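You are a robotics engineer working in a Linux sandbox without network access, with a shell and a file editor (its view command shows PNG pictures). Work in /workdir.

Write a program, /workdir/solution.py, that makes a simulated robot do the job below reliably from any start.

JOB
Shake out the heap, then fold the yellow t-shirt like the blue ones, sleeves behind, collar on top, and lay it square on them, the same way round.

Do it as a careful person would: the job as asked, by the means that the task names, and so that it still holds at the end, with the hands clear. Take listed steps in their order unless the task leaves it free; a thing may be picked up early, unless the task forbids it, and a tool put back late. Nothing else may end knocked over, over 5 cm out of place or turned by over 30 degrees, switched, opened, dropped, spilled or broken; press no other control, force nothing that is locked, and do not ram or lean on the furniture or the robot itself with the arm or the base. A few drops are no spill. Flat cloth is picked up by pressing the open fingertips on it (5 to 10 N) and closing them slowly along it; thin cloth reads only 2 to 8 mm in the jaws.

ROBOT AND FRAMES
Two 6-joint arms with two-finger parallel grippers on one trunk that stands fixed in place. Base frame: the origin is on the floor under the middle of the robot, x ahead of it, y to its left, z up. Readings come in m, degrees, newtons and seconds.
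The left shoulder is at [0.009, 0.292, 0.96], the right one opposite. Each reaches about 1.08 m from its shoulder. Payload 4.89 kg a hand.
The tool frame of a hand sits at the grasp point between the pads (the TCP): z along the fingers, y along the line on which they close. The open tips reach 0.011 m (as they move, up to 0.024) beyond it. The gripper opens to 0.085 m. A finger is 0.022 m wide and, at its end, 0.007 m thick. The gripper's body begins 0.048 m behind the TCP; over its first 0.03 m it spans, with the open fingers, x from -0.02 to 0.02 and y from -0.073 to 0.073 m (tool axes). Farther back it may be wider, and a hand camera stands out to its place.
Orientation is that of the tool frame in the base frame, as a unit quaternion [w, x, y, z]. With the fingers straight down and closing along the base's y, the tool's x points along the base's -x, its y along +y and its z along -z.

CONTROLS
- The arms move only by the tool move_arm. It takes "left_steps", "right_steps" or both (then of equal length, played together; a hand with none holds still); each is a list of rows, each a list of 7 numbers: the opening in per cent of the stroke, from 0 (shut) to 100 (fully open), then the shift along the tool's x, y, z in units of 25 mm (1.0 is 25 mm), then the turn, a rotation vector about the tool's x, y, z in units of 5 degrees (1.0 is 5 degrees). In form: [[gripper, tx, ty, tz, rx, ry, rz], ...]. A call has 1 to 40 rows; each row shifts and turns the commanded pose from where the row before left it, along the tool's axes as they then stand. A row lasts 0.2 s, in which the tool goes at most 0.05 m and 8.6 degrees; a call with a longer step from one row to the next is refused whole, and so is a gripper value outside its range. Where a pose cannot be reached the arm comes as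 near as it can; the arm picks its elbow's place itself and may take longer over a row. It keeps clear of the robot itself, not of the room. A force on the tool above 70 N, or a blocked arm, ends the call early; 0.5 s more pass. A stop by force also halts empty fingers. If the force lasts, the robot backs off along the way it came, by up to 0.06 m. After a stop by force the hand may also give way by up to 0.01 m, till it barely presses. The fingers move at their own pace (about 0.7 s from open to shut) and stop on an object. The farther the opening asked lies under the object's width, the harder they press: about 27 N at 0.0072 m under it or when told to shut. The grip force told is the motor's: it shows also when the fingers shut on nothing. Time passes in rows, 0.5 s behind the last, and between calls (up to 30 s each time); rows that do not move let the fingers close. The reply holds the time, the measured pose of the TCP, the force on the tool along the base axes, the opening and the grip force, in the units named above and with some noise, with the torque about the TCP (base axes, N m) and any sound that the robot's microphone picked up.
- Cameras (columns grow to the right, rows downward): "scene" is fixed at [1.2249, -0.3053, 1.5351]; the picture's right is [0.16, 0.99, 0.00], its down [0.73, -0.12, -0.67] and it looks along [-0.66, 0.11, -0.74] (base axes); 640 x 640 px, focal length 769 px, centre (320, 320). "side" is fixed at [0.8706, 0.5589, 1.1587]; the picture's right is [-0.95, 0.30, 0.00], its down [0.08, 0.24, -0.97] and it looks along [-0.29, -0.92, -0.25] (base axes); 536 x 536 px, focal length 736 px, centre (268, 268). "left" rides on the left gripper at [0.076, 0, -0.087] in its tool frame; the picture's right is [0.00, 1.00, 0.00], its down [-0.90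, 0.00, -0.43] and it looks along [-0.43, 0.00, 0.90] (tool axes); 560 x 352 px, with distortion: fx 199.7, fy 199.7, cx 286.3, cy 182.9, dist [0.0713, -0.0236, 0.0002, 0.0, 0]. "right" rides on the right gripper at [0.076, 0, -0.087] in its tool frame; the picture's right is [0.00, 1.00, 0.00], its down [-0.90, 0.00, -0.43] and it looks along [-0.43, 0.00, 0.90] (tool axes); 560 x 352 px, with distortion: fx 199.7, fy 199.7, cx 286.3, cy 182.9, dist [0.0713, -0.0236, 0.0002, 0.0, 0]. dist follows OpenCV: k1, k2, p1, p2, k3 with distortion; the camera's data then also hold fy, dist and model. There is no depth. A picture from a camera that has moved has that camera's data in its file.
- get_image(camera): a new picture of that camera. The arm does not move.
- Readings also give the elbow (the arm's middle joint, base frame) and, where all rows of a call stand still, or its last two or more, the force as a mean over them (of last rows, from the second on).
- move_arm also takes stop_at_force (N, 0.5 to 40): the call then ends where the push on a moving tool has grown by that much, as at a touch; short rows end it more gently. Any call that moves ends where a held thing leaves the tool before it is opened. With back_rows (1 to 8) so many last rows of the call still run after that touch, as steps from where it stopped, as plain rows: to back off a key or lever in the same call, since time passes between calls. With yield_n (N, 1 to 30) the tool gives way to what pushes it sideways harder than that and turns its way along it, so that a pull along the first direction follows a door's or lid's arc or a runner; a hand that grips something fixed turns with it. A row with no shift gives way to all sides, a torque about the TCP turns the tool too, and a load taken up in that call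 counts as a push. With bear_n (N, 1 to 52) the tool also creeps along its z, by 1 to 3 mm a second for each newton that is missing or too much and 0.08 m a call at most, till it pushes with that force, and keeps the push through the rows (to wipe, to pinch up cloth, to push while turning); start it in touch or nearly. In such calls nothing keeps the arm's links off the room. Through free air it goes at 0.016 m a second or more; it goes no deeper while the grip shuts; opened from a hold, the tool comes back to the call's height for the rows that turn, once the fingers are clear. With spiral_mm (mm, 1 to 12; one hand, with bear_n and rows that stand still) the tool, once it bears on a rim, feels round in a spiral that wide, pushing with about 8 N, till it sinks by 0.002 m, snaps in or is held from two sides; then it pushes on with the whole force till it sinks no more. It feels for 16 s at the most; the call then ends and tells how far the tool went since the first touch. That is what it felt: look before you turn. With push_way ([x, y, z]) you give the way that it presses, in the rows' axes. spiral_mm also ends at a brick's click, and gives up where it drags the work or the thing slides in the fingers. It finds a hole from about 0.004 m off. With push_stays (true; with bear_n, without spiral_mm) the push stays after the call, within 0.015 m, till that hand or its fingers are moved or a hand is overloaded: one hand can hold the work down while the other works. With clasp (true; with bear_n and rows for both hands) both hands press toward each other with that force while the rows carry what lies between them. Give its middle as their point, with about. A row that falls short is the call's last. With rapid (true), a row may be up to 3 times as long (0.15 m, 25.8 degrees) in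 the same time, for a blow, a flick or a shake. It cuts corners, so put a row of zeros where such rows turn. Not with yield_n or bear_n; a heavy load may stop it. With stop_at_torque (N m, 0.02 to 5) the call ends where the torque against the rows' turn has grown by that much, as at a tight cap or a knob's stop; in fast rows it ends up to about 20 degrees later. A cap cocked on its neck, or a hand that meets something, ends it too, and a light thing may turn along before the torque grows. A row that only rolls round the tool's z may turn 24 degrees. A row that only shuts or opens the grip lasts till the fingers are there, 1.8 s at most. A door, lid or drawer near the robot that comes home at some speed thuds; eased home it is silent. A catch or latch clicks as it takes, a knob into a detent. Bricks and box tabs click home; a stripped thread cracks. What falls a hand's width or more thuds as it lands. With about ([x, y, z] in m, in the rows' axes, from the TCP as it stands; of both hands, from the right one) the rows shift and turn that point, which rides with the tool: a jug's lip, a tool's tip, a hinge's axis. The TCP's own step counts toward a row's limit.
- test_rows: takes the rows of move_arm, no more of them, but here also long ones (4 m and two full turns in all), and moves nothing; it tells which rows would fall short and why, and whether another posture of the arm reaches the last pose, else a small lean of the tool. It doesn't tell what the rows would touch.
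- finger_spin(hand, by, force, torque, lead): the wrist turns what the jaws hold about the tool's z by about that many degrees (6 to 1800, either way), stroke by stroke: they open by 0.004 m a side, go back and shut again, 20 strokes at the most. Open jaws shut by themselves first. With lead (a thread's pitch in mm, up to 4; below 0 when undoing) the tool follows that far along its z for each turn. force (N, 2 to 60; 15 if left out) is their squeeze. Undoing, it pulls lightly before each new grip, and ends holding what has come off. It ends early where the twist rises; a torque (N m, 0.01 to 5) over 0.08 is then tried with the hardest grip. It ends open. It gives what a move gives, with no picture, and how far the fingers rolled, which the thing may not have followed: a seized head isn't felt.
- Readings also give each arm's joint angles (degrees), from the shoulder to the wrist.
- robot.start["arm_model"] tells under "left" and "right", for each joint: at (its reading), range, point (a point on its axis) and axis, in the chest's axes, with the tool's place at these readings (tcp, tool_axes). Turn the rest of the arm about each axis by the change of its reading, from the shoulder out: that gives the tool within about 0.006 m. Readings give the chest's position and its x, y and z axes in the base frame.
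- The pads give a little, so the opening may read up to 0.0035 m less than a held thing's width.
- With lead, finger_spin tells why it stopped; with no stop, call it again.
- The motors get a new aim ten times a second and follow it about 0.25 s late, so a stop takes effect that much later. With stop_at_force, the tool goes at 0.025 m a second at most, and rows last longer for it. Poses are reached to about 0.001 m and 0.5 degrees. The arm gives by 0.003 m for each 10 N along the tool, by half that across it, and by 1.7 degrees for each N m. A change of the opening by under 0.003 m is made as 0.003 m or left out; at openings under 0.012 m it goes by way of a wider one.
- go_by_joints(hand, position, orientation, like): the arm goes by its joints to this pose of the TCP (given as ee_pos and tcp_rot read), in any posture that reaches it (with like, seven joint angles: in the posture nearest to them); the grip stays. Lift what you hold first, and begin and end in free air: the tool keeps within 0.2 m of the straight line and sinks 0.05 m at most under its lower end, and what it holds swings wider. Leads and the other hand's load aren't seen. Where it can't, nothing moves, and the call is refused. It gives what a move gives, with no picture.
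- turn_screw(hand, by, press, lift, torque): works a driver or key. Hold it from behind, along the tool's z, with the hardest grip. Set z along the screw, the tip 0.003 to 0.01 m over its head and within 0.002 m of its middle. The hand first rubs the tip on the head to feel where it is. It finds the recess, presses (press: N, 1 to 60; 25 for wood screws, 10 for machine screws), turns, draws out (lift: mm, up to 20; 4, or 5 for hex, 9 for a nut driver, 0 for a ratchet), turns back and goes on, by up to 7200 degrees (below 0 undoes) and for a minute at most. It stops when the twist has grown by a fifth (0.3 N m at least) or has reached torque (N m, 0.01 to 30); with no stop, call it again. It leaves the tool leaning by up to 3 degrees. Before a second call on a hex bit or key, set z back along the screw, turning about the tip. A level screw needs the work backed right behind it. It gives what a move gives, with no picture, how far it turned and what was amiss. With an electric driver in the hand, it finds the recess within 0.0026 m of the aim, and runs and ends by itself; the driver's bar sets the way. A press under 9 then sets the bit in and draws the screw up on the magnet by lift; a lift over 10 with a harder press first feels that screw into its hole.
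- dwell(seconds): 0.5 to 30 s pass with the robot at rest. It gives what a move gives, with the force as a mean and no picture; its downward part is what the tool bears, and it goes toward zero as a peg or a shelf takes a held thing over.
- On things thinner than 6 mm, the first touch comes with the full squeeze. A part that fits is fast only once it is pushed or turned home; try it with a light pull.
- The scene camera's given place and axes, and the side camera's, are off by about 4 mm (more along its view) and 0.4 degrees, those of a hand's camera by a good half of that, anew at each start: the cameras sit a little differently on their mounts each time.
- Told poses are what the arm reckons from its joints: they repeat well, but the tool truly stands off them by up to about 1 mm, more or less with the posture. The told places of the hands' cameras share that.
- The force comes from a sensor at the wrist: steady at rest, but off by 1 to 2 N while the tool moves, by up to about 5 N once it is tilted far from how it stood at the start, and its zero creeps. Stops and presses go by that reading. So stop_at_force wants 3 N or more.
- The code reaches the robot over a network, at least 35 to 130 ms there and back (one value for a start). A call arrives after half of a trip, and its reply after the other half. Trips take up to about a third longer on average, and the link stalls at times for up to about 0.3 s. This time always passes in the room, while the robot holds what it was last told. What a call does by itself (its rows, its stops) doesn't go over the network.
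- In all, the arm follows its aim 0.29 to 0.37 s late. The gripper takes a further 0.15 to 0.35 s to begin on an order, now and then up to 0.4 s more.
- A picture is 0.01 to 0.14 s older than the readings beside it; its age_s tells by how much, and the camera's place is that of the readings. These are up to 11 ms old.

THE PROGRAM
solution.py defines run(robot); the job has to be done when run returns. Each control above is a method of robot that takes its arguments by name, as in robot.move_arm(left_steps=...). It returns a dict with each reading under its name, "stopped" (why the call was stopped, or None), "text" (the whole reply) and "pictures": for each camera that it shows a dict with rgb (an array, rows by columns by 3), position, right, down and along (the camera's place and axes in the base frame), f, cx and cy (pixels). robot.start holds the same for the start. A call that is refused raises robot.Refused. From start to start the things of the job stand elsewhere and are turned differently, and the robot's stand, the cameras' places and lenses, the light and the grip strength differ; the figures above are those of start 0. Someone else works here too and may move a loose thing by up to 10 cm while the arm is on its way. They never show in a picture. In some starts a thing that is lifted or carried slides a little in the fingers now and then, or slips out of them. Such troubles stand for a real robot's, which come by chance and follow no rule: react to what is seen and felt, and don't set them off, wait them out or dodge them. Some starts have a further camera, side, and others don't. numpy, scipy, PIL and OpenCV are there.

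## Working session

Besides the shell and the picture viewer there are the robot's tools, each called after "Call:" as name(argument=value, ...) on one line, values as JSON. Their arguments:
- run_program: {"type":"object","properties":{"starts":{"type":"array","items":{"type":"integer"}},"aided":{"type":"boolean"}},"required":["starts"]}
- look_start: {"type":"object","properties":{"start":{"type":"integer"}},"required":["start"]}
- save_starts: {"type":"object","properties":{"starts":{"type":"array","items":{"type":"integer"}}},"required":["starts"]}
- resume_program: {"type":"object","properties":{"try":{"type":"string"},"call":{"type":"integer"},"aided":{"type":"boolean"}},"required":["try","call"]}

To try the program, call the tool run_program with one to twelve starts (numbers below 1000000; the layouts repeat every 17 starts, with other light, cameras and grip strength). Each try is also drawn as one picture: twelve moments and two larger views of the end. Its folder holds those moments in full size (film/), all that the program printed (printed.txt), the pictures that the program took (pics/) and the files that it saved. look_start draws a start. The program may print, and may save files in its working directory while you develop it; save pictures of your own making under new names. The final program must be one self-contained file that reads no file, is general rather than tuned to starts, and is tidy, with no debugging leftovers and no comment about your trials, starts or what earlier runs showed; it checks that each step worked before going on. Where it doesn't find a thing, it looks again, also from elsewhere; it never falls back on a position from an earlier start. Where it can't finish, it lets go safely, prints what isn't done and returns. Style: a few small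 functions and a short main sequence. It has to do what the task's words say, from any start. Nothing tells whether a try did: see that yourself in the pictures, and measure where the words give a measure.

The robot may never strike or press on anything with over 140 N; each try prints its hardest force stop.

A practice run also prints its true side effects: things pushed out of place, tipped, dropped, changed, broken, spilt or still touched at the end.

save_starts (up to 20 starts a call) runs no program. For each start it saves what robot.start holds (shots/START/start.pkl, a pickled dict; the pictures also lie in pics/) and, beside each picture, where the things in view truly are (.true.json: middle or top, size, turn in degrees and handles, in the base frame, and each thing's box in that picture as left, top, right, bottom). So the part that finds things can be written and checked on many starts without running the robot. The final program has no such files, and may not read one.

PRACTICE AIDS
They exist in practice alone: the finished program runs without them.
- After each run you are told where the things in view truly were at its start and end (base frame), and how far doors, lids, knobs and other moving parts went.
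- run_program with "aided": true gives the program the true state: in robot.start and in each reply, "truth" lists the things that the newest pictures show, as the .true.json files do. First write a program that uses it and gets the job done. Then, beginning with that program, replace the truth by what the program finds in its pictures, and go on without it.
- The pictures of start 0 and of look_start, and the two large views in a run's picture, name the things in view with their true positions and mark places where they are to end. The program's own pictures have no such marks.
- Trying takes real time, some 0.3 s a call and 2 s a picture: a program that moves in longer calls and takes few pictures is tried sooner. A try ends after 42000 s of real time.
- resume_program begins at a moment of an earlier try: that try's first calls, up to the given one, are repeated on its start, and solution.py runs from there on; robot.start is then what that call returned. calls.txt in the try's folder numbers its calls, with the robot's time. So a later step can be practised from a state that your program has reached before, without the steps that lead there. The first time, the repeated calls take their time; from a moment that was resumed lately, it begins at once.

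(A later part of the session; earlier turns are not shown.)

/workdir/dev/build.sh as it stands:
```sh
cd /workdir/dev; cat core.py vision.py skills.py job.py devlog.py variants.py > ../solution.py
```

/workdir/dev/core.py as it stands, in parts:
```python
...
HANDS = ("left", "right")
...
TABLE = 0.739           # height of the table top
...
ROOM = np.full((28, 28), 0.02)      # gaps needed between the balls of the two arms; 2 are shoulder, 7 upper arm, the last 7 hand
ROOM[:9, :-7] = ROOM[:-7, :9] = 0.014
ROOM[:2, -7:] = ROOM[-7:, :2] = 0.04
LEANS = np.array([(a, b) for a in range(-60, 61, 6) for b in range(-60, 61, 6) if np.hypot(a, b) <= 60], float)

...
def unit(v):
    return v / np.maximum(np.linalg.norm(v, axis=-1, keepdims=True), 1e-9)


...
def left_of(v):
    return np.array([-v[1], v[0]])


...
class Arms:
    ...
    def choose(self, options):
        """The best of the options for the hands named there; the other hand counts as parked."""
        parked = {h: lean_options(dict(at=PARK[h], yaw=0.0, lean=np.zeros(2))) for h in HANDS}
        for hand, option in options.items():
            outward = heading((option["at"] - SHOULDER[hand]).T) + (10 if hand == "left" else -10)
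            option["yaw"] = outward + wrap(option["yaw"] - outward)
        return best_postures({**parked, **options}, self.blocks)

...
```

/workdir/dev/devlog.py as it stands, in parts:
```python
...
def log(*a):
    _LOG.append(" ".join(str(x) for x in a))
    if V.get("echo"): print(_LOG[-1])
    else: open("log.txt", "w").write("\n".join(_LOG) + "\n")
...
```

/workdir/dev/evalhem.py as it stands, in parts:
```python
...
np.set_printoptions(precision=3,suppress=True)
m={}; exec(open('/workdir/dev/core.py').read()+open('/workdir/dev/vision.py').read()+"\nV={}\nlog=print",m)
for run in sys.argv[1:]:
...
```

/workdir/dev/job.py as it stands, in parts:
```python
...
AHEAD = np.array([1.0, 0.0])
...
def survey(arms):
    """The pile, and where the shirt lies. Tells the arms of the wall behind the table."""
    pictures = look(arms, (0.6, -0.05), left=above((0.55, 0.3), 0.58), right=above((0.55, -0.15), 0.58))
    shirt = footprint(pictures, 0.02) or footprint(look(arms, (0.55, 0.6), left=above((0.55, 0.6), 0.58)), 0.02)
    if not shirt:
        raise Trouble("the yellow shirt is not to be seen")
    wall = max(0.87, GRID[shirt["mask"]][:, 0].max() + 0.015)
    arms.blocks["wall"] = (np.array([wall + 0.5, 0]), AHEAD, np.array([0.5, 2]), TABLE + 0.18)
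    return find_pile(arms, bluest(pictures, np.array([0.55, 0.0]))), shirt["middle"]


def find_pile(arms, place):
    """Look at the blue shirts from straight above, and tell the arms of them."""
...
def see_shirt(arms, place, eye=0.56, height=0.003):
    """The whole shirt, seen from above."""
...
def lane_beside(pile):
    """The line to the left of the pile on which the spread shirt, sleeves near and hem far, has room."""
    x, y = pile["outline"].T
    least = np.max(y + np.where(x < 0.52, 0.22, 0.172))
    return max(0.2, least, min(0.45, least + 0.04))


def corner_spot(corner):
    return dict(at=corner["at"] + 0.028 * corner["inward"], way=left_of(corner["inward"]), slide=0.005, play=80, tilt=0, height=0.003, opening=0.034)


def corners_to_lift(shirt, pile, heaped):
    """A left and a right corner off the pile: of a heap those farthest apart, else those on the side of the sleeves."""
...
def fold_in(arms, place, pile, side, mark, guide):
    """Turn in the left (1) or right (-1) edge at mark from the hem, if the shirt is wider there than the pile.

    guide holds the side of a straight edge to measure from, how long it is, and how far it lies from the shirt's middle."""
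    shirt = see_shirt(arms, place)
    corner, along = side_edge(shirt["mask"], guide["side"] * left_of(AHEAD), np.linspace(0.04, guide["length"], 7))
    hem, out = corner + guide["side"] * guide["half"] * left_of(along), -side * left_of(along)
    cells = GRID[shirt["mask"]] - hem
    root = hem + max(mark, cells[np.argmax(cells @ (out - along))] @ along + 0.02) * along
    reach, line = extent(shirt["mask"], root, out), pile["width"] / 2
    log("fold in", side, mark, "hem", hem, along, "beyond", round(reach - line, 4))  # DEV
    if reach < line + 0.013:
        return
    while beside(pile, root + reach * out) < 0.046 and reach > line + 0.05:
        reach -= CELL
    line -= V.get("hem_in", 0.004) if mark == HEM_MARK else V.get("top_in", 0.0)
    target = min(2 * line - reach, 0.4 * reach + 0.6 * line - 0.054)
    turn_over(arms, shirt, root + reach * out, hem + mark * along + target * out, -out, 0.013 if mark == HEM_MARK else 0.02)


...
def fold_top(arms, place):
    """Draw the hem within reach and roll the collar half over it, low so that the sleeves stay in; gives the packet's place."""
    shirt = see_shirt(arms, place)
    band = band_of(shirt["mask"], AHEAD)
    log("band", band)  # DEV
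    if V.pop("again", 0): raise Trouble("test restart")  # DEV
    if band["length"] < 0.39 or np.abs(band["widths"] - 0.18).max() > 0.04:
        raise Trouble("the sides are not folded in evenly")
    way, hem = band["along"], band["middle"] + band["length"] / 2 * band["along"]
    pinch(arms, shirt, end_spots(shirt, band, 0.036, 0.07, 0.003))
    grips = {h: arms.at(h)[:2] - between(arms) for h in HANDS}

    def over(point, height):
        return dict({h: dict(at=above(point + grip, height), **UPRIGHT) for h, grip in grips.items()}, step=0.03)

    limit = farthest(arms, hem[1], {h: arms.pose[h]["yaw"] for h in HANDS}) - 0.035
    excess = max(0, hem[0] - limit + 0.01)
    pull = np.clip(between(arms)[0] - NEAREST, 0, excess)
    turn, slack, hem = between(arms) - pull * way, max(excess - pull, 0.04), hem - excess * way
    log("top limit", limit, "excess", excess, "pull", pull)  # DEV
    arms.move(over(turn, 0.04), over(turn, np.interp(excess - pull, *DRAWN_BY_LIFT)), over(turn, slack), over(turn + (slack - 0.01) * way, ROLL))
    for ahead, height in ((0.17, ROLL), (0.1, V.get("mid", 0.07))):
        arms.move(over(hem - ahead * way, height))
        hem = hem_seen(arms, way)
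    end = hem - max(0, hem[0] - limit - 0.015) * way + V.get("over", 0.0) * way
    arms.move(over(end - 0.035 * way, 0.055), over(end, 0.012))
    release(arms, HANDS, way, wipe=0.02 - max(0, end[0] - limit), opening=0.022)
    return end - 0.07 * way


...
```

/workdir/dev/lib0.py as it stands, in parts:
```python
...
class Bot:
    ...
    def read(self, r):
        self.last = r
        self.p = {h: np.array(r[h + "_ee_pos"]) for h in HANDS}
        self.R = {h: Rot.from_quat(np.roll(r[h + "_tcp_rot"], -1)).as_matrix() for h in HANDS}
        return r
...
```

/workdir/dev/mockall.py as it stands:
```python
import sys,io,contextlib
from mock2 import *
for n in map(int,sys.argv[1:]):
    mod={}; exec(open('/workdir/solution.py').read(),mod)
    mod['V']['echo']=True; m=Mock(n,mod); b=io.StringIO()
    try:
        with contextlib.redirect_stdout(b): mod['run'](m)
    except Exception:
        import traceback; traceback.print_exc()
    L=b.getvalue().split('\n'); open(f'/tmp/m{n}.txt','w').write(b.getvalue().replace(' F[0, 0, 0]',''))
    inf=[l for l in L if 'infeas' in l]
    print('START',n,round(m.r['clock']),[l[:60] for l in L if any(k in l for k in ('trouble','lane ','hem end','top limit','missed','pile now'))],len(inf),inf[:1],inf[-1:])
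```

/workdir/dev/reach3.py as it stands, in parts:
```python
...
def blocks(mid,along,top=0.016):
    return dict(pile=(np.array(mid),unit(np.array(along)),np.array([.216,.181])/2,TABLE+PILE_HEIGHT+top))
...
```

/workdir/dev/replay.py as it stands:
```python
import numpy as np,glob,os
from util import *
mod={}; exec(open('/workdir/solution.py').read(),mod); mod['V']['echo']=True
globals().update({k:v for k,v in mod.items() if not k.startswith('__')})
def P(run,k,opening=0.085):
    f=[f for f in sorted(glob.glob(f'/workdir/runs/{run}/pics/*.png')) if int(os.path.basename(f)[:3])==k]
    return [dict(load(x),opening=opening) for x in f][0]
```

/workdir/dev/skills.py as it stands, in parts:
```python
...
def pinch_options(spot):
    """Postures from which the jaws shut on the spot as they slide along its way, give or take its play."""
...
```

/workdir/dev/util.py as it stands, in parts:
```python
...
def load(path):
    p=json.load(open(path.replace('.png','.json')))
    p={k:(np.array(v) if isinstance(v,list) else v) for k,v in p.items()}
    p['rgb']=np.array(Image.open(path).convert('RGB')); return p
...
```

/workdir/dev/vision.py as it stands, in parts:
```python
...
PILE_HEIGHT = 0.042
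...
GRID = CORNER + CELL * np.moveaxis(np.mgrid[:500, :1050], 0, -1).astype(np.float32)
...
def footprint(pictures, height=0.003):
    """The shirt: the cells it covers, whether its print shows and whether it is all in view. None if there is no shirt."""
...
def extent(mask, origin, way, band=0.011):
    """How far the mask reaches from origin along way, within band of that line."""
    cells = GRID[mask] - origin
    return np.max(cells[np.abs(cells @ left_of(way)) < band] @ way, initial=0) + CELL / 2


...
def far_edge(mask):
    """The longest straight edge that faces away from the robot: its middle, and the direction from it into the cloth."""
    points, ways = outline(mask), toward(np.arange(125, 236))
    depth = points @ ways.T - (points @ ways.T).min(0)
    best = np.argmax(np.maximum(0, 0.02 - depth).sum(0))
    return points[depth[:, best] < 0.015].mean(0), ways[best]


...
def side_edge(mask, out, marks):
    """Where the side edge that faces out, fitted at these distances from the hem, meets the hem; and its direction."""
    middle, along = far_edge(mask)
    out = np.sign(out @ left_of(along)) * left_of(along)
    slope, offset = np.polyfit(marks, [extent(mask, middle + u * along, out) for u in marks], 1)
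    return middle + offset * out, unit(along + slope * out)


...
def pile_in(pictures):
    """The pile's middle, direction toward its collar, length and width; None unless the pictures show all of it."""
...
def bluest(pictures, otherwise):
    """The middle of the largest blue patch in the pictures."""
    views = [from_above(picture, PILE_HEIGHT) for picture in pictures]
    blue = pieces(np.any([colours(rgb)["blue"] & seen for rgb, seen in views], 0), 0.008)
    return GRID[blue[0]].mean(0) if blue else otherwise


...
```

View /tmp/a.png

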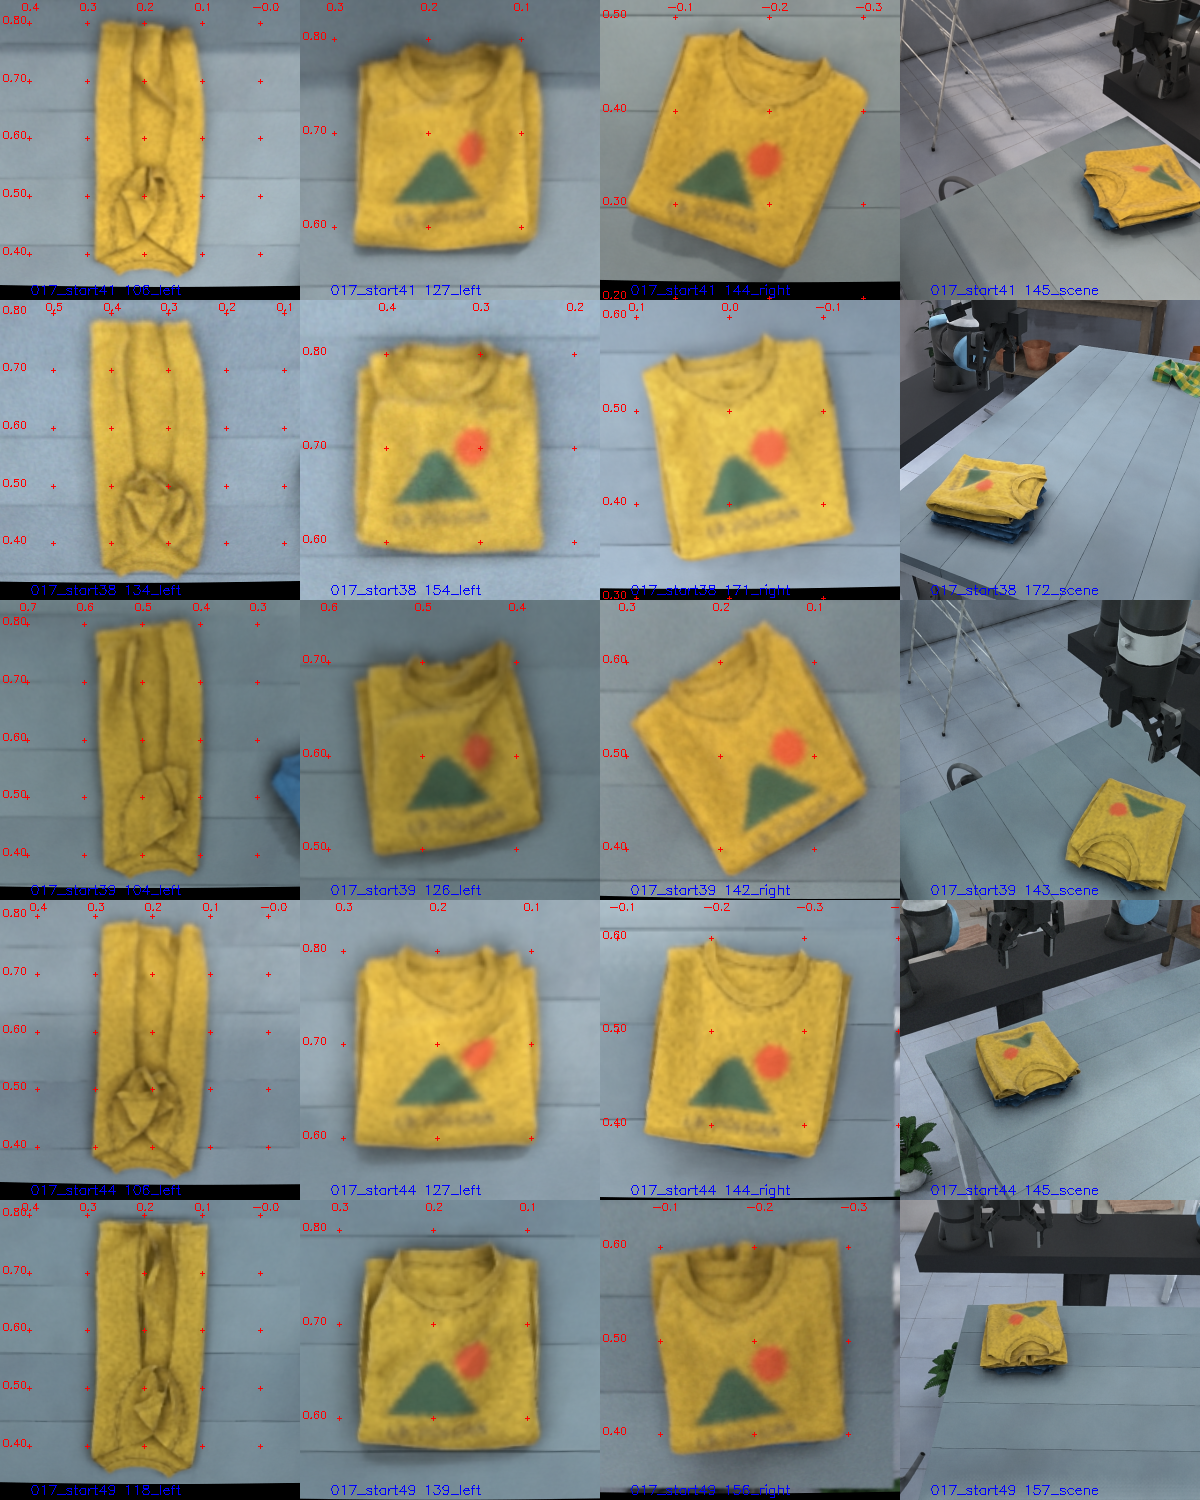

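View /tmp/b.png

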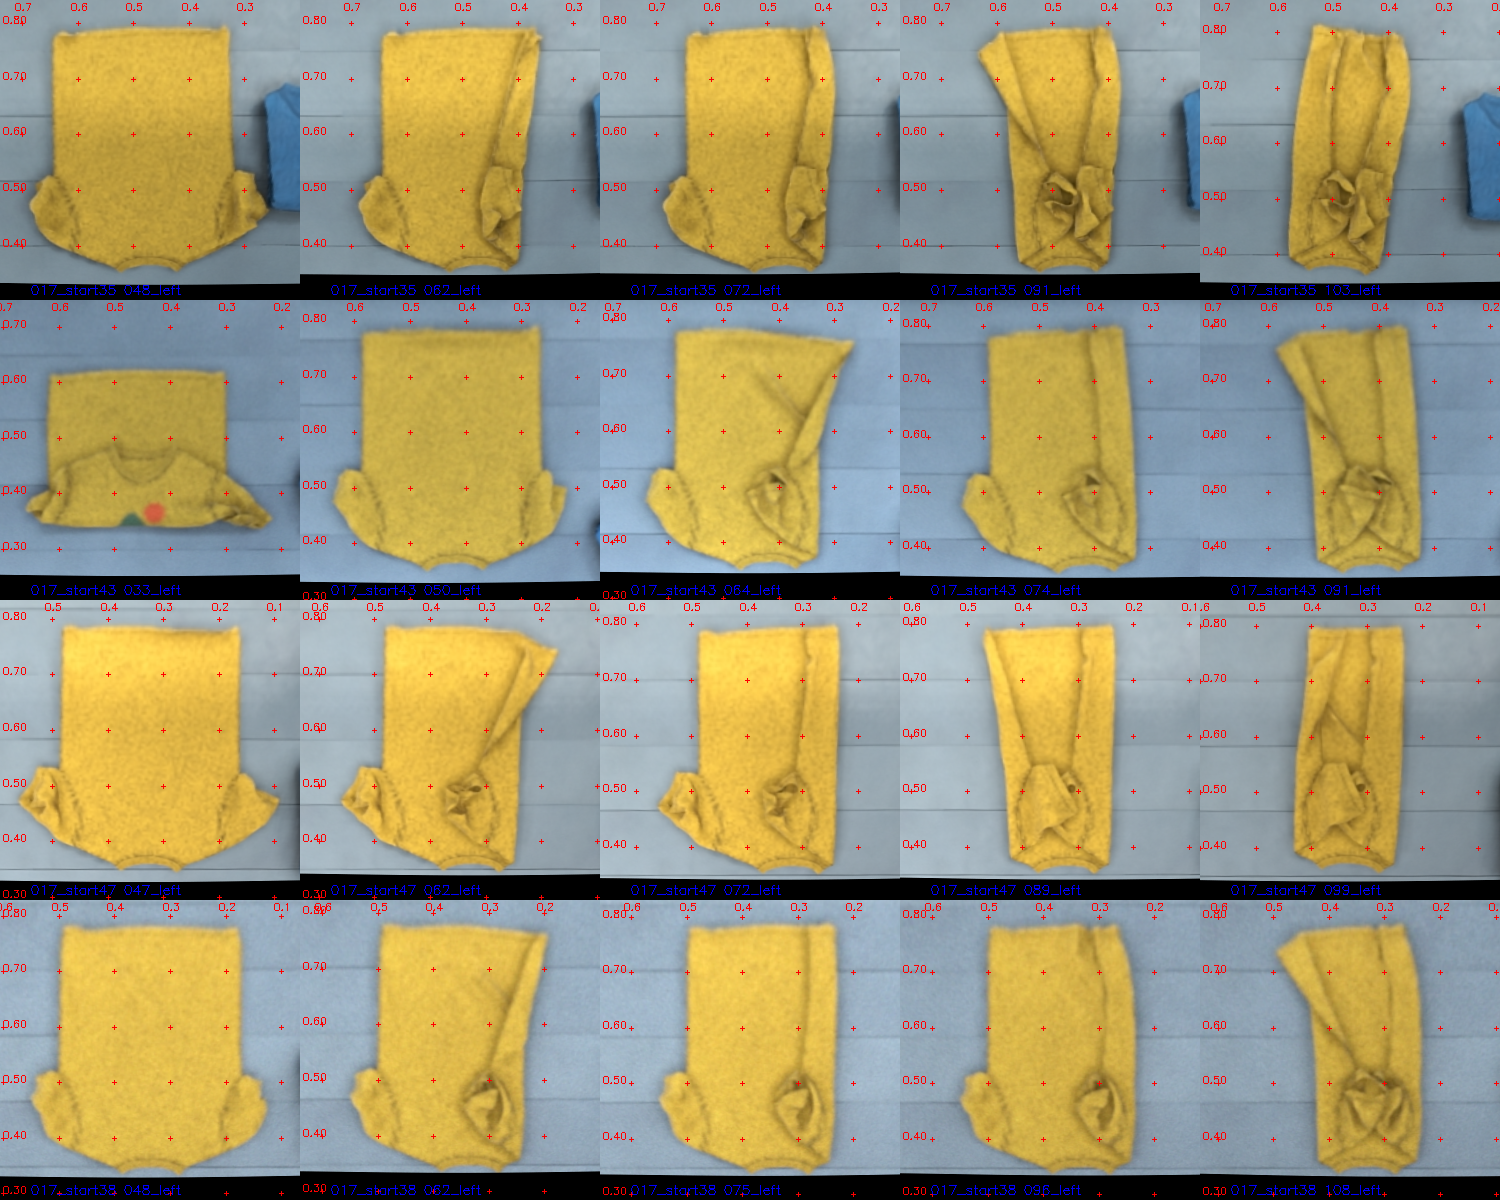

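```bash
cd /workdir; for r in 43 47 44; do echo == $r; awk '/^band/{f=1} /^packet/{f=0} f' runs/017_start$r/log.txt | grep -v "truth\|changed\|^band\|   pic" | sed -E 's/([0-9]\.[0-9]{3})[0-9]+/\1/g; s/^\[ *[0-9]+s/[/' | cut -c1-190; done; ls runs/017_start43/pics | grep png | tail -16 | tr '\n' ' '
```

```text
== 43
[  139.2] 17r l:[0.378, 0.487, 0.822] y-87 l[6, 0] w40.3 F[-0.6, 0.5, -0.4] r:[0.383, 0.357, 0.824] y93 l[6, 5] w40.0 F[0.2, -0.2, 1.0] 
[  141.2]  4r l:[0.378, 0.487, 0.742] y-87 l[6, 0] w40.3 F[0.4, -0.2, 0.9] r:[0.386, 0.359, 0.744] y93 l[6, 5] w40.0 F[0.4, -0.4, 1.1] 
[  144.4]  6r l:[0.396, 0.489, 0.743] y-87 l[6, 0] w3.2 F[-0.6, 0.5, 5.8] r:[0.404, 0.361, 0.744] y93 l[6, 5] w3.8 F[1.6, -0.4, 7.3] 
top limit 0.755 excess 0.053 pull 0.053
[  146.6]  7r l:[0.373, 0.486, 0.794] y-87 l[0, 0] w2.9 F[-0.9, -0.6, -0.1] r:[0.381, 0.359, 0.792] y93 l[-6, 0] w3.5 F[0.0, 0.2, 0.0] 
[  148.8]  7r l:[0.571, 0.492, 0.793] y-87 l[0, 0] w2.9 F[-1.2, -1.5, 0.7] r:[0.579, 0.365, 0.795] y93 l[6, 6] w3.5 F[0.3, -0.1, 0.5] 
hem seen from [0.575 0.429] ends [0.174 0.18 ]
   sides 0.080 -0.105
[  151.4]  3r l:[0.649, 0.485, 0.808] y-87 l[0, 0] w2.9 F[-0.8, -0.7, -0.1] r:[0.657, 0.358, 0.809] y93 l[12, 12] w3.5 F[-0.4, 0.3, 0.5] 
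hem seen from [0.653 0.421] ends [0.095 0.097]
   sides 0.094 -0.093
[  153.8]  5r l:[0.744, 0.492, 0.751] y-87 l[0, 0] w3.2 F[-1.5, -1.9, 1.8] r:[0.753, 0.363, 0.756] y93 l[24, 24] w3.5 F[-2.1, 0.0, 6.5] 
[  156.9]  7r l:[0.776, 0.493, 0.809] y-87 l[0, 0] w22.1 F[-0.9, -1.0, -1.1] r:[0.784, 0.365, 0.812] y93 l[24, 36] w21.8 F[-0.5, -0.4, 0.4] 
[  160.5] 14r l:[0.448, 0.798, 1.101] y0 l[0, 0] w85.1 F[-0.5, -1.2, -0.8] r:[0.426, 0.057, 1.042] y-0 l[-4, 0] w85.1 F[0.3, -0.3, 1.0] 
pile [0.378 0.057] [0.915 0.404] 0.216 0.183
[  163.8] 11r l:[0.717, 0.424, 1.074] y-0 l[-2, 0] w85.1 F[-0.8, -1.0, -0.2] r:[0.45, -0.351, 1.099] y0 l[0, 0] w85.1 F[0.4, 0.1, 0.9] 
== 47
[  163.6] 15r l:[0.381, 0.407, 0.823] y-91 l[6, 0] w56.0 F[0.2, -0.4, -0.3] r:[0.378, 0.268, 0.822] y89 l[6, 0] w55.2 F[0.7, -0.5, -0.1] 
[  165.4]  4r l:[0.381, 0.407, 0.743] y-91 l[6, 0] w56.0 F[0.0, -0.3, 0.2] r:[0.378, 0.269, 0.744] y89 l[6, 0] w55.2 F[-0.3, 0.0, 1.4] 
[  167.9]  6r l:[0.407, 0.406, 0.743] y-91 l[6, 0] w2.9 F[-2.1, -0.5, 5.6] r:[0.405, 0.268, 0.744] y89 l[6, 0] w4.8 F[0.6, -1.0, 7.5] 
top limit 0.765 excess 0.043 pull 0.043
[  169.8]  6r l:[0.393, 0.406, 0.794] y-91 l[0, 0] w2.9 F[-0.3, -0.6, -0.4] r:[0.391, 0.268, 0.793] y89 l[0, 0] w4.5 F[-0.3, 0.0, -0.3] 
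[  171.9]  7r l:[0.585, 0.398, 0.794] y-91 l[0, 0] w2.9 F[-0.5, -0.9, -0.5] r:[0.583, 0.259, 0.793] y89 l[0, 0] w4.5 F[-0.2, 0.2, 0.0] 
hem seen from [0.585 0.33 ] ends [0.168 0.163]
   sides 0.077 -0.104
[  173.6]  3r l:[0.651, 0.383, 0.808] y-91 l[0, 0] w2.9 F[-0.1, -0.2, -0.2] r:[0.648, 0.244, 0.807] y89 l[0, 0] w4.5 F[-0.1, 0.1, -0.1] 
hem seen from [0.65  0.314] ends [0.101 0.096]
   sides 0.091 -0.090
[  175.8]  5r l:[0.748, 0.381, 0.753] y-91 l[0, 0] w2.9 F[-2.0, -0.5, 4.7] r:[0.746, 0.243, 0.752] y89 l[6, 6] w4.5 F[-1.2, 0.8, 2.7] 
[  178.0]  7r l:[0.779, 0.38, 0.81] y-91 l[0, 0] w22.1 F[0.1, -0.4, -0.9] r:[0.779, 0.243, 0.811] y89 l[12, 12] w22.4 F[0.0, 0.1, -0.4] 
[  181.5] 14r l:[0.451, 0.8, 1.1] y0 l[0, 0] w84.8 F[0.3, -0.7, -0.7] r:[0.49, -0.027, 1.042] y0 l[-4, 0] w85.1 F[-0.6, 0.7, 0.3] 
pile [ 0.441 -0.027] [1. 0.] 0.212 0.179
[  185.0] 13r l:[0.714, 0.314, 1.075] y0 l[-2, 0] w84.8 F[-0.6, -0.1, -0.5] r:[0.451, -0.351, 1.1] y0 l[0, 0] w85.1 F[0.2, 0.8, 0.2] 
== 44
[  148.4] 13r l:[0.375, 0.287, 0.822] y-93 l[6, 0] w51.1 F[-1.0, 0.0, -0.9] r:[0.37, 0.147, 0.822] y87 l[6, 0] w50.3 F[-0.2, -0.7, -0.1] 
[  150.5]  4r l:[0.376, 0.287, 0.743] y-93 l[6, 0] w51.1 F[-0.2, 0.1, 0.0] r:[0.37, 0.147, 0.743] y87 l[6, 0] w50.3 F[0.2, -0.4, -0.2] 
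[  153.7]  6r l:[0.399, 0.286, 0.744] y-93 l[6, 0] w3.2 F[-1.7, 0.0, 7.4] r:[0.395, 0.146, 0.744] y87 l[6, 0] w6.1 F[-0.1, -1.5, 7.3] 
top limit 0.765 excess 0.032 pull 0.032
[  155.6]  6r l:[0.396, 0.285, 0.793] y-93 l[0, 0] w2.9 F[-0.6, 0.3, -0.7] r:[0.391, 0.146, 0.792] y87 l[0, 0] w4.0 F[-0.8, -0.1, -0.3] 
[  157.8]  7r l:[0.587, 0.271, 0.793] y-93 l[0, 0] w2.9 F[-0.8, -0.1, -0.4] r:[0.582, 0.133, 0.794] y87 l[0, 0] w4.0 F[-0.5, -0.2, -0.3] 
hem seen from [0.585 0.202] ends [0.18  0.188]
   sides 0.095 -0.099
[  159.8]  3r l:[0.67, 0.265, 0.808] y-93 l[0, 0] w2.9 F[-0.8, 0.0, -0.3] r:[0.666, 0.127, 0.809] y87 l[0, 0] w4.0 F[-1.1, -0.7, -0.3] 
hem seen from [0.669 0.196] ends [0.09  0.092]
   sides 0.097 -0.097
[  161.9]  4r l:[0.761, 0.26, 0.752] y-93 l[0, 0] w2.9 F[-2.4, -0.2, 3.9] r:[0.757, 0.123, 0.753] y87 l[0, 0] w4.0 F[-2.6, -0.1, 6.2] 
[  164.1]  7r l:[0.792, 0.259, 0.81] y-93 l[0, 0] w22.0 F[-0.5, -0.6, -0.8] r:[0.788, 0.121, 0.811] y87 l[0, 0] w22.0 F[-0.3, -0.2, -0.1] 
[  168.2] 16r l:[0.452, 0.801, 1.102] y0 l[0, 0] w85.1 F[-0.2, -0.2, 0.0] r:[0.522, -0.236, 1.043] y-0 l[-4, 0] w85.1 F[-0.3, -0.2, -0.5] 
pile [ 0.476 -0.237] [ 0.989 -0.15 ] 0.213 0.180
[  173.2] 15r l:[0.724, 0.196, 1.075] y0 l[-2, 0] w85.1 F[0.1, 0.2, -0.3] r:[0.45, -0.35, 1.1] y0 l[0, 0] w85.1 F[-0.2, -0.3, 0.2] 
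105_left.png 107_left.png 110_left.png 111_right.png 117_left.png 118_right.png 120_left.png 121_right.png 126_right.png 128_left.png 131_left.png 132_right.png 138_left.png 139_right.png 145_right.png 146_scene.png 
```

```bash
cd /workdir/dev; for r in 47 38 49 36; do ls ../runs/017_start$r/pics | grep png | tr '\n' ' ' | sed 's/.png//g; s/_left/l/g; s/_right/r/g' | cut -c150-400; echo;  awk '/^fold in/{f=1} /^band/{f=0} f' ../runs/017_start$r/log.txt | grep  "^fold\|w[2-9]\.[0-9] " | sed -E 's/([0-9]\.[0-9]{3})[0-9]+/\1/g; s/^\[ *[0-9]+s/[/' | cut -c1-60 | awk '/^fold/{printf "\n%s %s -> %s:", $3,$4,$NF; next} {printf " %s%s%s", $4,$5,$6}' ; echo; done; python3 sheet.py /tmp/a.png 4 330 017_start47:99@0.745@0.25,109@0.745@0.25,119@0.745@0.25,120@0.745@0.25
```

```text
099l 101l 109l 111l 118l 120l 123l 124r 129l 130r 133l 134r 139r 141l 143l 144r 150l 151r 157r 158_scene 


-1 0.3 -> 0.14: l:[0.481,0.131,0.744] l:[0.484,0.342,0.758]
-1 0.018 -> 0.: l:[0.724,0.196,0.742] l:[0.764,0.272,0.751]
-1 0.38 -> -0.00:
-1 0.3 -> -0.000:
-1 0.018 -> 0.005:
1 0.3 -> 0.142:
1 0.018 -> 0.0: l:[0.773,0.449,0.742] l:[0.784,0.365,0.751]
1 0.38 -> 0.01: l:[0.422,0.411,0.744] l:[0.421,0.4,0.759]
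1 0.3 -> 0.015: l:[0.502,0.41,0.744] l:[0.502,0.399,0.759]
1 0.018 -> 0.0:
089l 096l 098l 101l 108l 110l 113l 120l 122l 129l 131l 134l 136l 137r 143l 144r 146l 147r 152r 154l 157l 158r 164l 165r 171r 172_scene 


-1 0.3 -> 0.12:
-1 0.018 -> 0.: l:[0.744,0.218,0.744] l:[0.767,0.271,0.751]
-1 0.38 -> 0.011:
-1 0.3 -> 0.011:
-1 0.018 -> 0.015: l:[0.765,0.255,0.745] l:[0.763,0.267,0.751]
1 0.3 -> 0.120: l:[0.481,0.527,0.743] l:[0.48,0.337,0.759]
1 0.018 -> 0.0: l:[0.723,0.468,0.742] l:[0.762,0.383,0.752]
1 0.38 -> 0.01: l:[0.394,0.403,0.744] l:[0.395,0.393,0.759]
1 0.3 -> 0.010:
1 0.018 -> 0.0:
088l 090l 092l 100l 102l 105l 112l 114l 116l 118l 121l 122r 128l 129r 131l 132r 137r 139l 142l 143r 149l 150r 156r 157_scene 


-1 0.3 -> 0.12: l:[0.477,0.006,0.742] l:[0.478,0.213,0.759]
-1 0.018 -> 0.: l:[0.746,0.085,0.744] l:[0.762,0.138,0.751]
-1 0.38 -> 0.006:
-1 0.3 -> 0.01:
-1 0.018 -> 0.:
1 0.3 -> 0.122: l:[0.478,0.392,0.744] l:[0.475,0.2,0.758]
1 0.018 -> 0.0: l:[0.72,0.326,0.742] l:[0.768,0.228,0.75]
1 0.38 -> 0.00:
1 0.3 -> 0.006:
1 0.018 -> 0.0:
095l 102l 104l 106l 109l 116l 119l 120r 126l 127r 129l 130r 135r 137l 139l 141r 146l 147r 153r 154_scene 


-1 0.3 -> 0.14: l:[0.479,0.235,0.744] l:[0.474,0.419,0.759]
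-1 0.018 -> 0.: l:[0.729,0.297,0.742] l:[0.768,0.375,0.751]
-1 0.38 -> -0.:
-1 0.3 -> 0.00:
-1 0.018 -> 0.:
1 0.3 -> 0.124: l:[0.472,0.609,0.743] l:[0.48,0.415,0.759]
1 0.018 -> 0.0: l:[0.727,0.552,0.742] l:[0.769,0.461,0.751]
1 0.38 -> 0.00:
1 0.3 -> 0.007:
1 0.018 -> 0.0: l:[0.769,0.491,0.744] l:[0.774,0.477,0.751]Traceback (most recent call last):
  File "/workdir/dev/sheet.py", line 10, in <module>
    f=fs[k] if k<0 else [f for f in fs if int(os.path.basename(f)[:3])==k][0]
                        ~~~~~~~~~~~~~~~~~~~~~~~~~~~~~~~~~~~~~~~~~~~~~~~~~~^^^
IndexError: list index out of range
```

```bash
cd /workdir/dev; python3 sheet.py /tmp/a.png 4 350 017_start47:99@0.745@0.24,109@0.745@0.24,118@0.745@0.24,141@0.755 017_start38:75@0.745@0.24,96@0.745@0.24,120@0.745@0.24,134@0.745@0.24 017_start49:72@0.745@0.24,90@0.745@0.24,102@0.745@0.24,118@0.745@0.24 2>&1 | tail -1; ls ../runs/017_start49/pics | grep png | tr '\n' ' ' | sed 's/.png//g; s/_left/l/g; s/_right/r/g' | cut -c60-200;
```

```text
IndexError: list index out of range
015l 016r 031l 033l 034r 048l 050l 052l 055l 062l 065l 067l 075l 077l 079l 081l 083l 086l 088l 090l 092l 100l 102l 105l 112l 114l 116l 118l 1
```

```bash
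cd /workdir/dev; python3 sheet.py /tmp/a.png 4 350 017_start47:99@0.745@0.24,109@0.745@0.24,118@0.745@0.24,141@0.755 017_start38:75@0.745@0.24,96@0.745@0.24,120@0.745@0.24,134@0.745@0.24 017_start49:75@0.745@0.24,90@0.745@0.24,102@0.745@0.24,118@0.745@0.24 2>&1 | tail -1; grep -n "missed\|changed 0\.0*[1-9]" ../runs/017_start*/log.txt | cut -c1-120
```

```text
../runs/017_start36/log.txt:17:   changed 0.00015199999999999998 seen 0.9848330359418812
../runs/017_start38/log.txt:19:   changed 0.000104 seen 0.9835752482811306
../runs/017_start38/log.txt:169:   changed 0.000108 seen 0.9788210377691493
../runs/017_start39/log.txt:17:   changed 0.000188 seen 0.983957219251337
../runs/017_start39/log.txt:144:   changed 0.000156 seen 0.9812256464753808
../runs/017_start41/log.txt:19:   changed 0.00023999999999999998 seen 0.9827871987759785
../runs/017_start41/log.txt:21:   changed 0.000164 seen 0.9842158859470469
../runs/017_start41/log.txt:143:   changed 0.000168 seen 0.9794762915782024
../runs/017_start47/log.txt:17:   changed 0.000116 seen 0.9809111733265462
../runs/017_start49/log.txt:155:   changed 0.00026399999999999997 seen 0.9731638418079096
```

View /tmp/a.png

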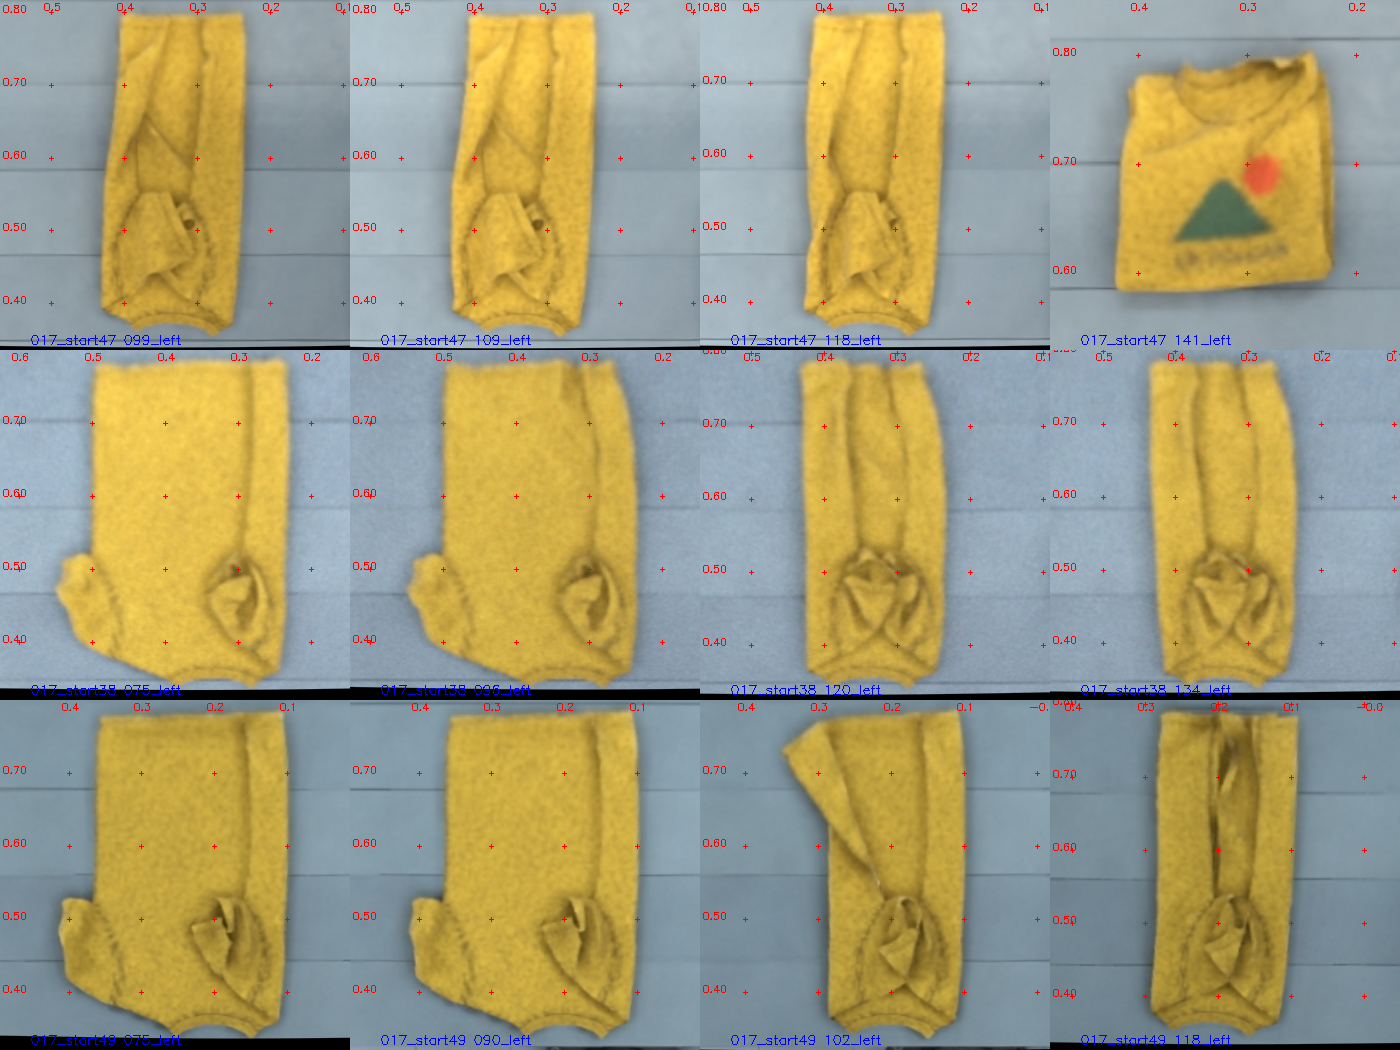

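```bash
cd /workdir; python3 - <<'E'
def sub(p,a,b):
    s=open(p).read(); assert s.count(a)==1,(p,a,s.count(a)); open(p,'w').write(s.replace(a,b))
sub('dev/vision.py','''    return middle + offset * out, unit(along + slope * out)
''','''    corner, along = middle + offset * out, unit(along + slope * out)
    return corner + (0.1 - extent(mask, corner + 0.1 * along - 0.05 * out, -along)) * along, along
''')
sub('dev/core.py','''ROOM[:2, -7:] = ROOM[-7:, :2] = 0.04
''','''ROOM[8] = ROOM[:, 8] = 0.03
ROOM[:2, -7:] = ROOM[-7:, :2] = 0.04
''')
sub('dev/job.py','''    wall = max(0.87, GRID[shirt["mask"]][:, 0].max() + 0.015)
    arms.blocks["wall"] = (np.array([wall + 0.5, 0]), AHEAD, np.array([0.5, 2]), TABLE + 0.18)
    return find_pile(arms, bluest(pictures, np.array([0.55, 0.0]))), shirt["middle"]
''','''    pile = find_pile(arms, bluest(pictures, np.array([0.55, 0.0])))
    shirt = see_shirt(arms, shirt["middle"], height=0.02)
    wall = max(0.87, GRID[shirt["mask"]][:, 0].max())
    log("wall", wall)  # DEV
    arms.blocks["wall"] = (np.array([wall + 0.5, 0]), AHEAD, np.array([0.5, 2]), TABLE + 0.18)
    return pile, shirt["middle"]
''')
sub('dev/job.py','''Tells the arms of the wall behind the table."""''','''Tells the arms that a wall may stand right behind the shirt."""''')
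sub('dev/job.py','return max(0.2, least, min(0.45, least + 0.04))','return max(0.2, least + np.interp(least, (0.4, 0.55), (0.04, 0)))')
sub('dev/job.py','if reach < line + 0.013:','if reach < line + 0.017:')
sub('dev/job.py','V.get("hem_in", 0.004)','V.get("hem_in", 0.011)')
sub('dev/job.py','V.get("top_in", 0.0)','V.get("top_in", 0.002)')
sub('dev/job.py','over(end, 0.012))','over(end, 0.018))')
E
sh dev/build.sh; cd dev; python3 - <<'E'
from replay import *
for run,k in (('017_start35',91),('017_start43',91),('017_start47',89),('017_start38',108),('017_start49',102),('017_start43',64),('017_start47',62)):
    m=footprint([P(run,k)])['mask']; s=-1 if k>80 else 1
    print(run,k,side_edge(m,s*left_of(AHEAD),np.linspace(0.04,0.34 if k>80 else 0.2,7)))
# heap pinches with the tighter wall, from real pictures
class A(Arms):
    def __init__(s,blocks): s.blocks=blocks
import re
for run in sorted(glob.glob('/workdir/runs/01[347]_start*')):
    run=os.path.basename(run)
    fs=[f for f in sorted(glob.glob(f'/workdir/runs/{run}/pics/*.png')) if int(os.path.basename(f)[:3])>0]
    L=[dict(load(f),opening=.085) for f in fs[:9]]
    k=[i for i,p in enumerate(L) if 1.0<p['position'][2]<1.1][0]
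    pile=pile_in([[p for p in L[2:k] if p['position'][2]<1.2][-1]])
    wall=max(0.87,GRID[footprint([L[k-1]],0.02)['mask']][:,0].max())
    a=A(dict(wall=(np.array([wall+.5,0]),AHEAD,np.array([.5,2]),TABLE+.18),pile=(pile['middle'],pile['along'],np.array([pile['length'],pile['width']])/2,TABLE+PILE_HEIGHT+.016)))
    pair=corners_to_lift(footprint(L[k:k+2]),pile,True)
    p,miss=a.choose({h:pinch_options(corner_spot(c)) for h,c in zip(HANDS,pair)})
    print(run,round(wall,3),'miss',round(miss,4),*[(np.round(p[h]['at'][:2],3).tolist(),int(p[h]['yaw']),np.round(p[h]['lean']).tolist()) for h in HANDS])
E
python3 mockall.py 16 12 0 1 5 8 15 2>&1 | cut -c1-260
```

```text
017_start35 91 (array([0.80080359, 0.37628389]), array([-0.99951917,  0.03100704]))
017_start43 91 (array([0.80235829, 0.3460755 ]), array([-0.99773118, -0.06732374]))
017_start47 89 (array([0.80099156, 0.2299891 ]), array([-0.99969439,  0.02472088]))
017_start38 108 (array([0.78895675, 0.24729181]), array([-0.99860133, -0.05287146]))
017_start49 102 (array([0.78965427, 0.09805141]), array([-0.99999297,  0.00374839]))
017_start43 64 (array([0.79237427, 0.58741288]), array([-0.99988381,  0.01524362]))
017_start47 62 (array([0.78716376, 0.4841782 ]), array([-0.99987087,  0.0160701 ]))
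013_start0 0.974 miss 0.0 ([0.803, -0.193], -51, [6.0, -8.0]) ([0.939, -0.331], -33, [12.0, -8.0])
013_start10 0.908 miss 0.0 ([0.77, -0.178], -66, [2.0, -5.0]) ([0.861, -0.335], 47, [7.0, 7.0])
013_start12 0.87 miss 0.0 ([0.635, 0.141], -43, [0.0, 0.0]) ([0.799, 0.034], -73, [0.0, -0.0])
013_start16 0.936 miss 0.0 ([0.753, 0.236], -45, [0.0, 0.0]) ([0.906, 0.108], 41, [19.0, 17.0])
013_start4 0.87 miss 0.0 ([0.717, 0.074], -67, [0.0, 0.0]) ([0.799, -0.1], 78, [0.0, 0.0])
013_start5 0.914 miss 0.0 ([0.72, 0.124], -42, [0.0, 0.0]) ([0.886, 0.01], -22, [14.0, -6.0])
013_start7 0.87 miss 0.0 ([0.64, -0.197], -62, [0.0, 0.0]) ([0.742, -0.36], 84, [0.0, 0.0])
START 16 167 ['hem end 0.7 -10', 'top limit 0.5849999999999999 excess 0.15188511762697277 pull', 'pile now (array([-0.001, -0.   ]), np.float64(0.217878341674'] 8 ["   infeasible 0.005 {'left': array([0.593, 0.707, 0.742]), 'right': array([0.593, 0.424, 0.746]
START 12 165 ['hem end 0.71 0', 'top limit 0.5949999999999999 excess 0.14788221086516906 pull', 'pile now (array([-0.001, -0.   ]), np.float64(0.019811630249'] 0 [] []
START 0 160 ['hem end 0.755 0', 'top limit 0.765 excess 0.03000001525878903 pull 0.0300000152', 'pile now (array([-0.001,  0.001]), np.float64(-0.03379058837'] 0 [] []
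START 1 160 ['hem end 0.755 0', 'top limit 0.6449999999999999 excess 0.14386045117871527 pull', 'pile now (array([-0.001, -0.   ]), np.float64(-0.04866433143'] 2 ["   infeasible 0.0008 {'left': array([0.781, 0.647, 0.748]), 'right': array([0.781, 0.365, 0.748]
START 5 162 ['hem end 0.755 0', 'top limit 0.6449999999999999 excess 0.144000032901764 pull 0', 'pile now (array([-0.001, -0.   ]), np.float64(-0.00262832641'] 2 ["   infeasible 0.0009 {'left': array([0.781, 0.653, 0.748]), 'right': array([0.781, 0.371, 0.748]
START 8 159 ['hem end 0.755 0', 'top limit 0.705 excess 0.08600000715255739 pull 0.0402304655', 'pile now (array([-0.001,  0.   ]), np.float64(0.061317443847'] 5 ["   infeasible 0.0075 {'left': array([0.589, 0.523, 0.746]), 'right': array([0.59 , 0.404, 0.748]
START 15 160 ['hem end 0.755 0', 'top limit 0.765 excess 0.03000001525878903 pull 0.0300000152', 'pile now (array([-0.001, -0.   ]), np.float64(0.162115812301'] 2 ["   infeasible 0.0008 {'left': array([ 0.838, -0.127,  0.745]), 'right': array([ 0.869, -0.312, Traceback (most recent call last):
  File "<stdin>", line 16, in <module>
TypeError: 'NoneType' object is not subscriptable
```

```bash
cd /workdir/dev; awk '/^packet/{f=1} f' /tmp/m8.txt | head -14 | cut -c1-200; python3 - <<'E'
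from replay import *
for run,k in (('017_start35',91),('017_start47',89)):
    m=footprint([P(run,k)])['mask']; c=GRID[m]
    print(run,far_edge(m),[ (y,round(float(c[abs(c[:,1]-y)<0.004][:,0].max()),3)) for y in np.round(np.arange(c[:,1].min()+0.01,c[:,1].max(),0.03),2).tolist()])
E
```

```text
packet {'middle': array([0.669, 0.459]), 'along': array([1.   , 0.008]), 'length': np.float64(0.22409150482153195), 'width': np.float64(0.18462629835874422), 'widths': array([0.184, 0.184, 0.184, 0.18
[    6s  141.8] 18r l:[0.571, 0.523, 0.825] y-90 l[6, 0] w39.1 r:[0.572, 0.404, 0.827] y90 l[6, 12] w39.1 
   pic left
   changed 0.0 seen 0.9745942131263232
   pic right
   changed 0.0 seen 1.0
[    6s  143.2]  4r l:[0.571, 0.523, 0.746] y-90 l[6, 0] w39.1 r:[0.572, 0.404, 0.748] y90 l[6, 10] w39.1 
   infeasible 0.0075 {'left': array([0.589, 0.523, 0.746]), 'right': array([0.59 , 0.404, 0.748])}
   infeasible 0.0003 {'left': array([0.576, 0.523, 0.746]), 'right': array([0.577, 0.404, 0.748])}
   infeasible 0.0027 {'left': array([0.58 , 0.523, 0.746]), 'right': array([0.581, 0.404, 0.748])}
   infeasible 0.0051 {'left': array([0.585, 0.523, 0.746]), 'right': array([0.586, 0.404, 0.748])}
   infeasible 0.0075 {'left': array([0.589, 0.523, 0.746]), 'right': array([0.59 , 0.404, 0.748])}
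[    6s  145.0]  6r l:[0.589, 0.523, 0.746] y-90 l[6, 0] w4.0 r:[0.59, 0.404, 0.748] y90 l[6, 10] w4.0 
[    6s  147.2]  8r l:[0.689, 0.524, 1.025] y-90 l[0, 0] w4.0 r:[0.69, 0.405, 1.027] y90 l[18, 36] w4.0 
017_start35 (array([0.78971495, 0.50352136]), array([-0.99756405, -0.06975647])) [(0.39, 0.774), (0.42, 0.796), (0.45, 0.794), (0.48, 0.794), (0.51, 0.792), (0.54, 0.79), (0.57, 0.786), (0.6, 0.784), (0.63, 0.758)]
017_start47 (array([0.79496585, 0.35440698]), array([-0.99939083, -0.0348995 ])) [(0.24, 0.8), (0.27, 0.798), (0.3, 0.798), (0.33, 0.798), (0.36, 0.796), (0.39, 0.794), (0.42, 0.794), (0.45, 0.79)]
```

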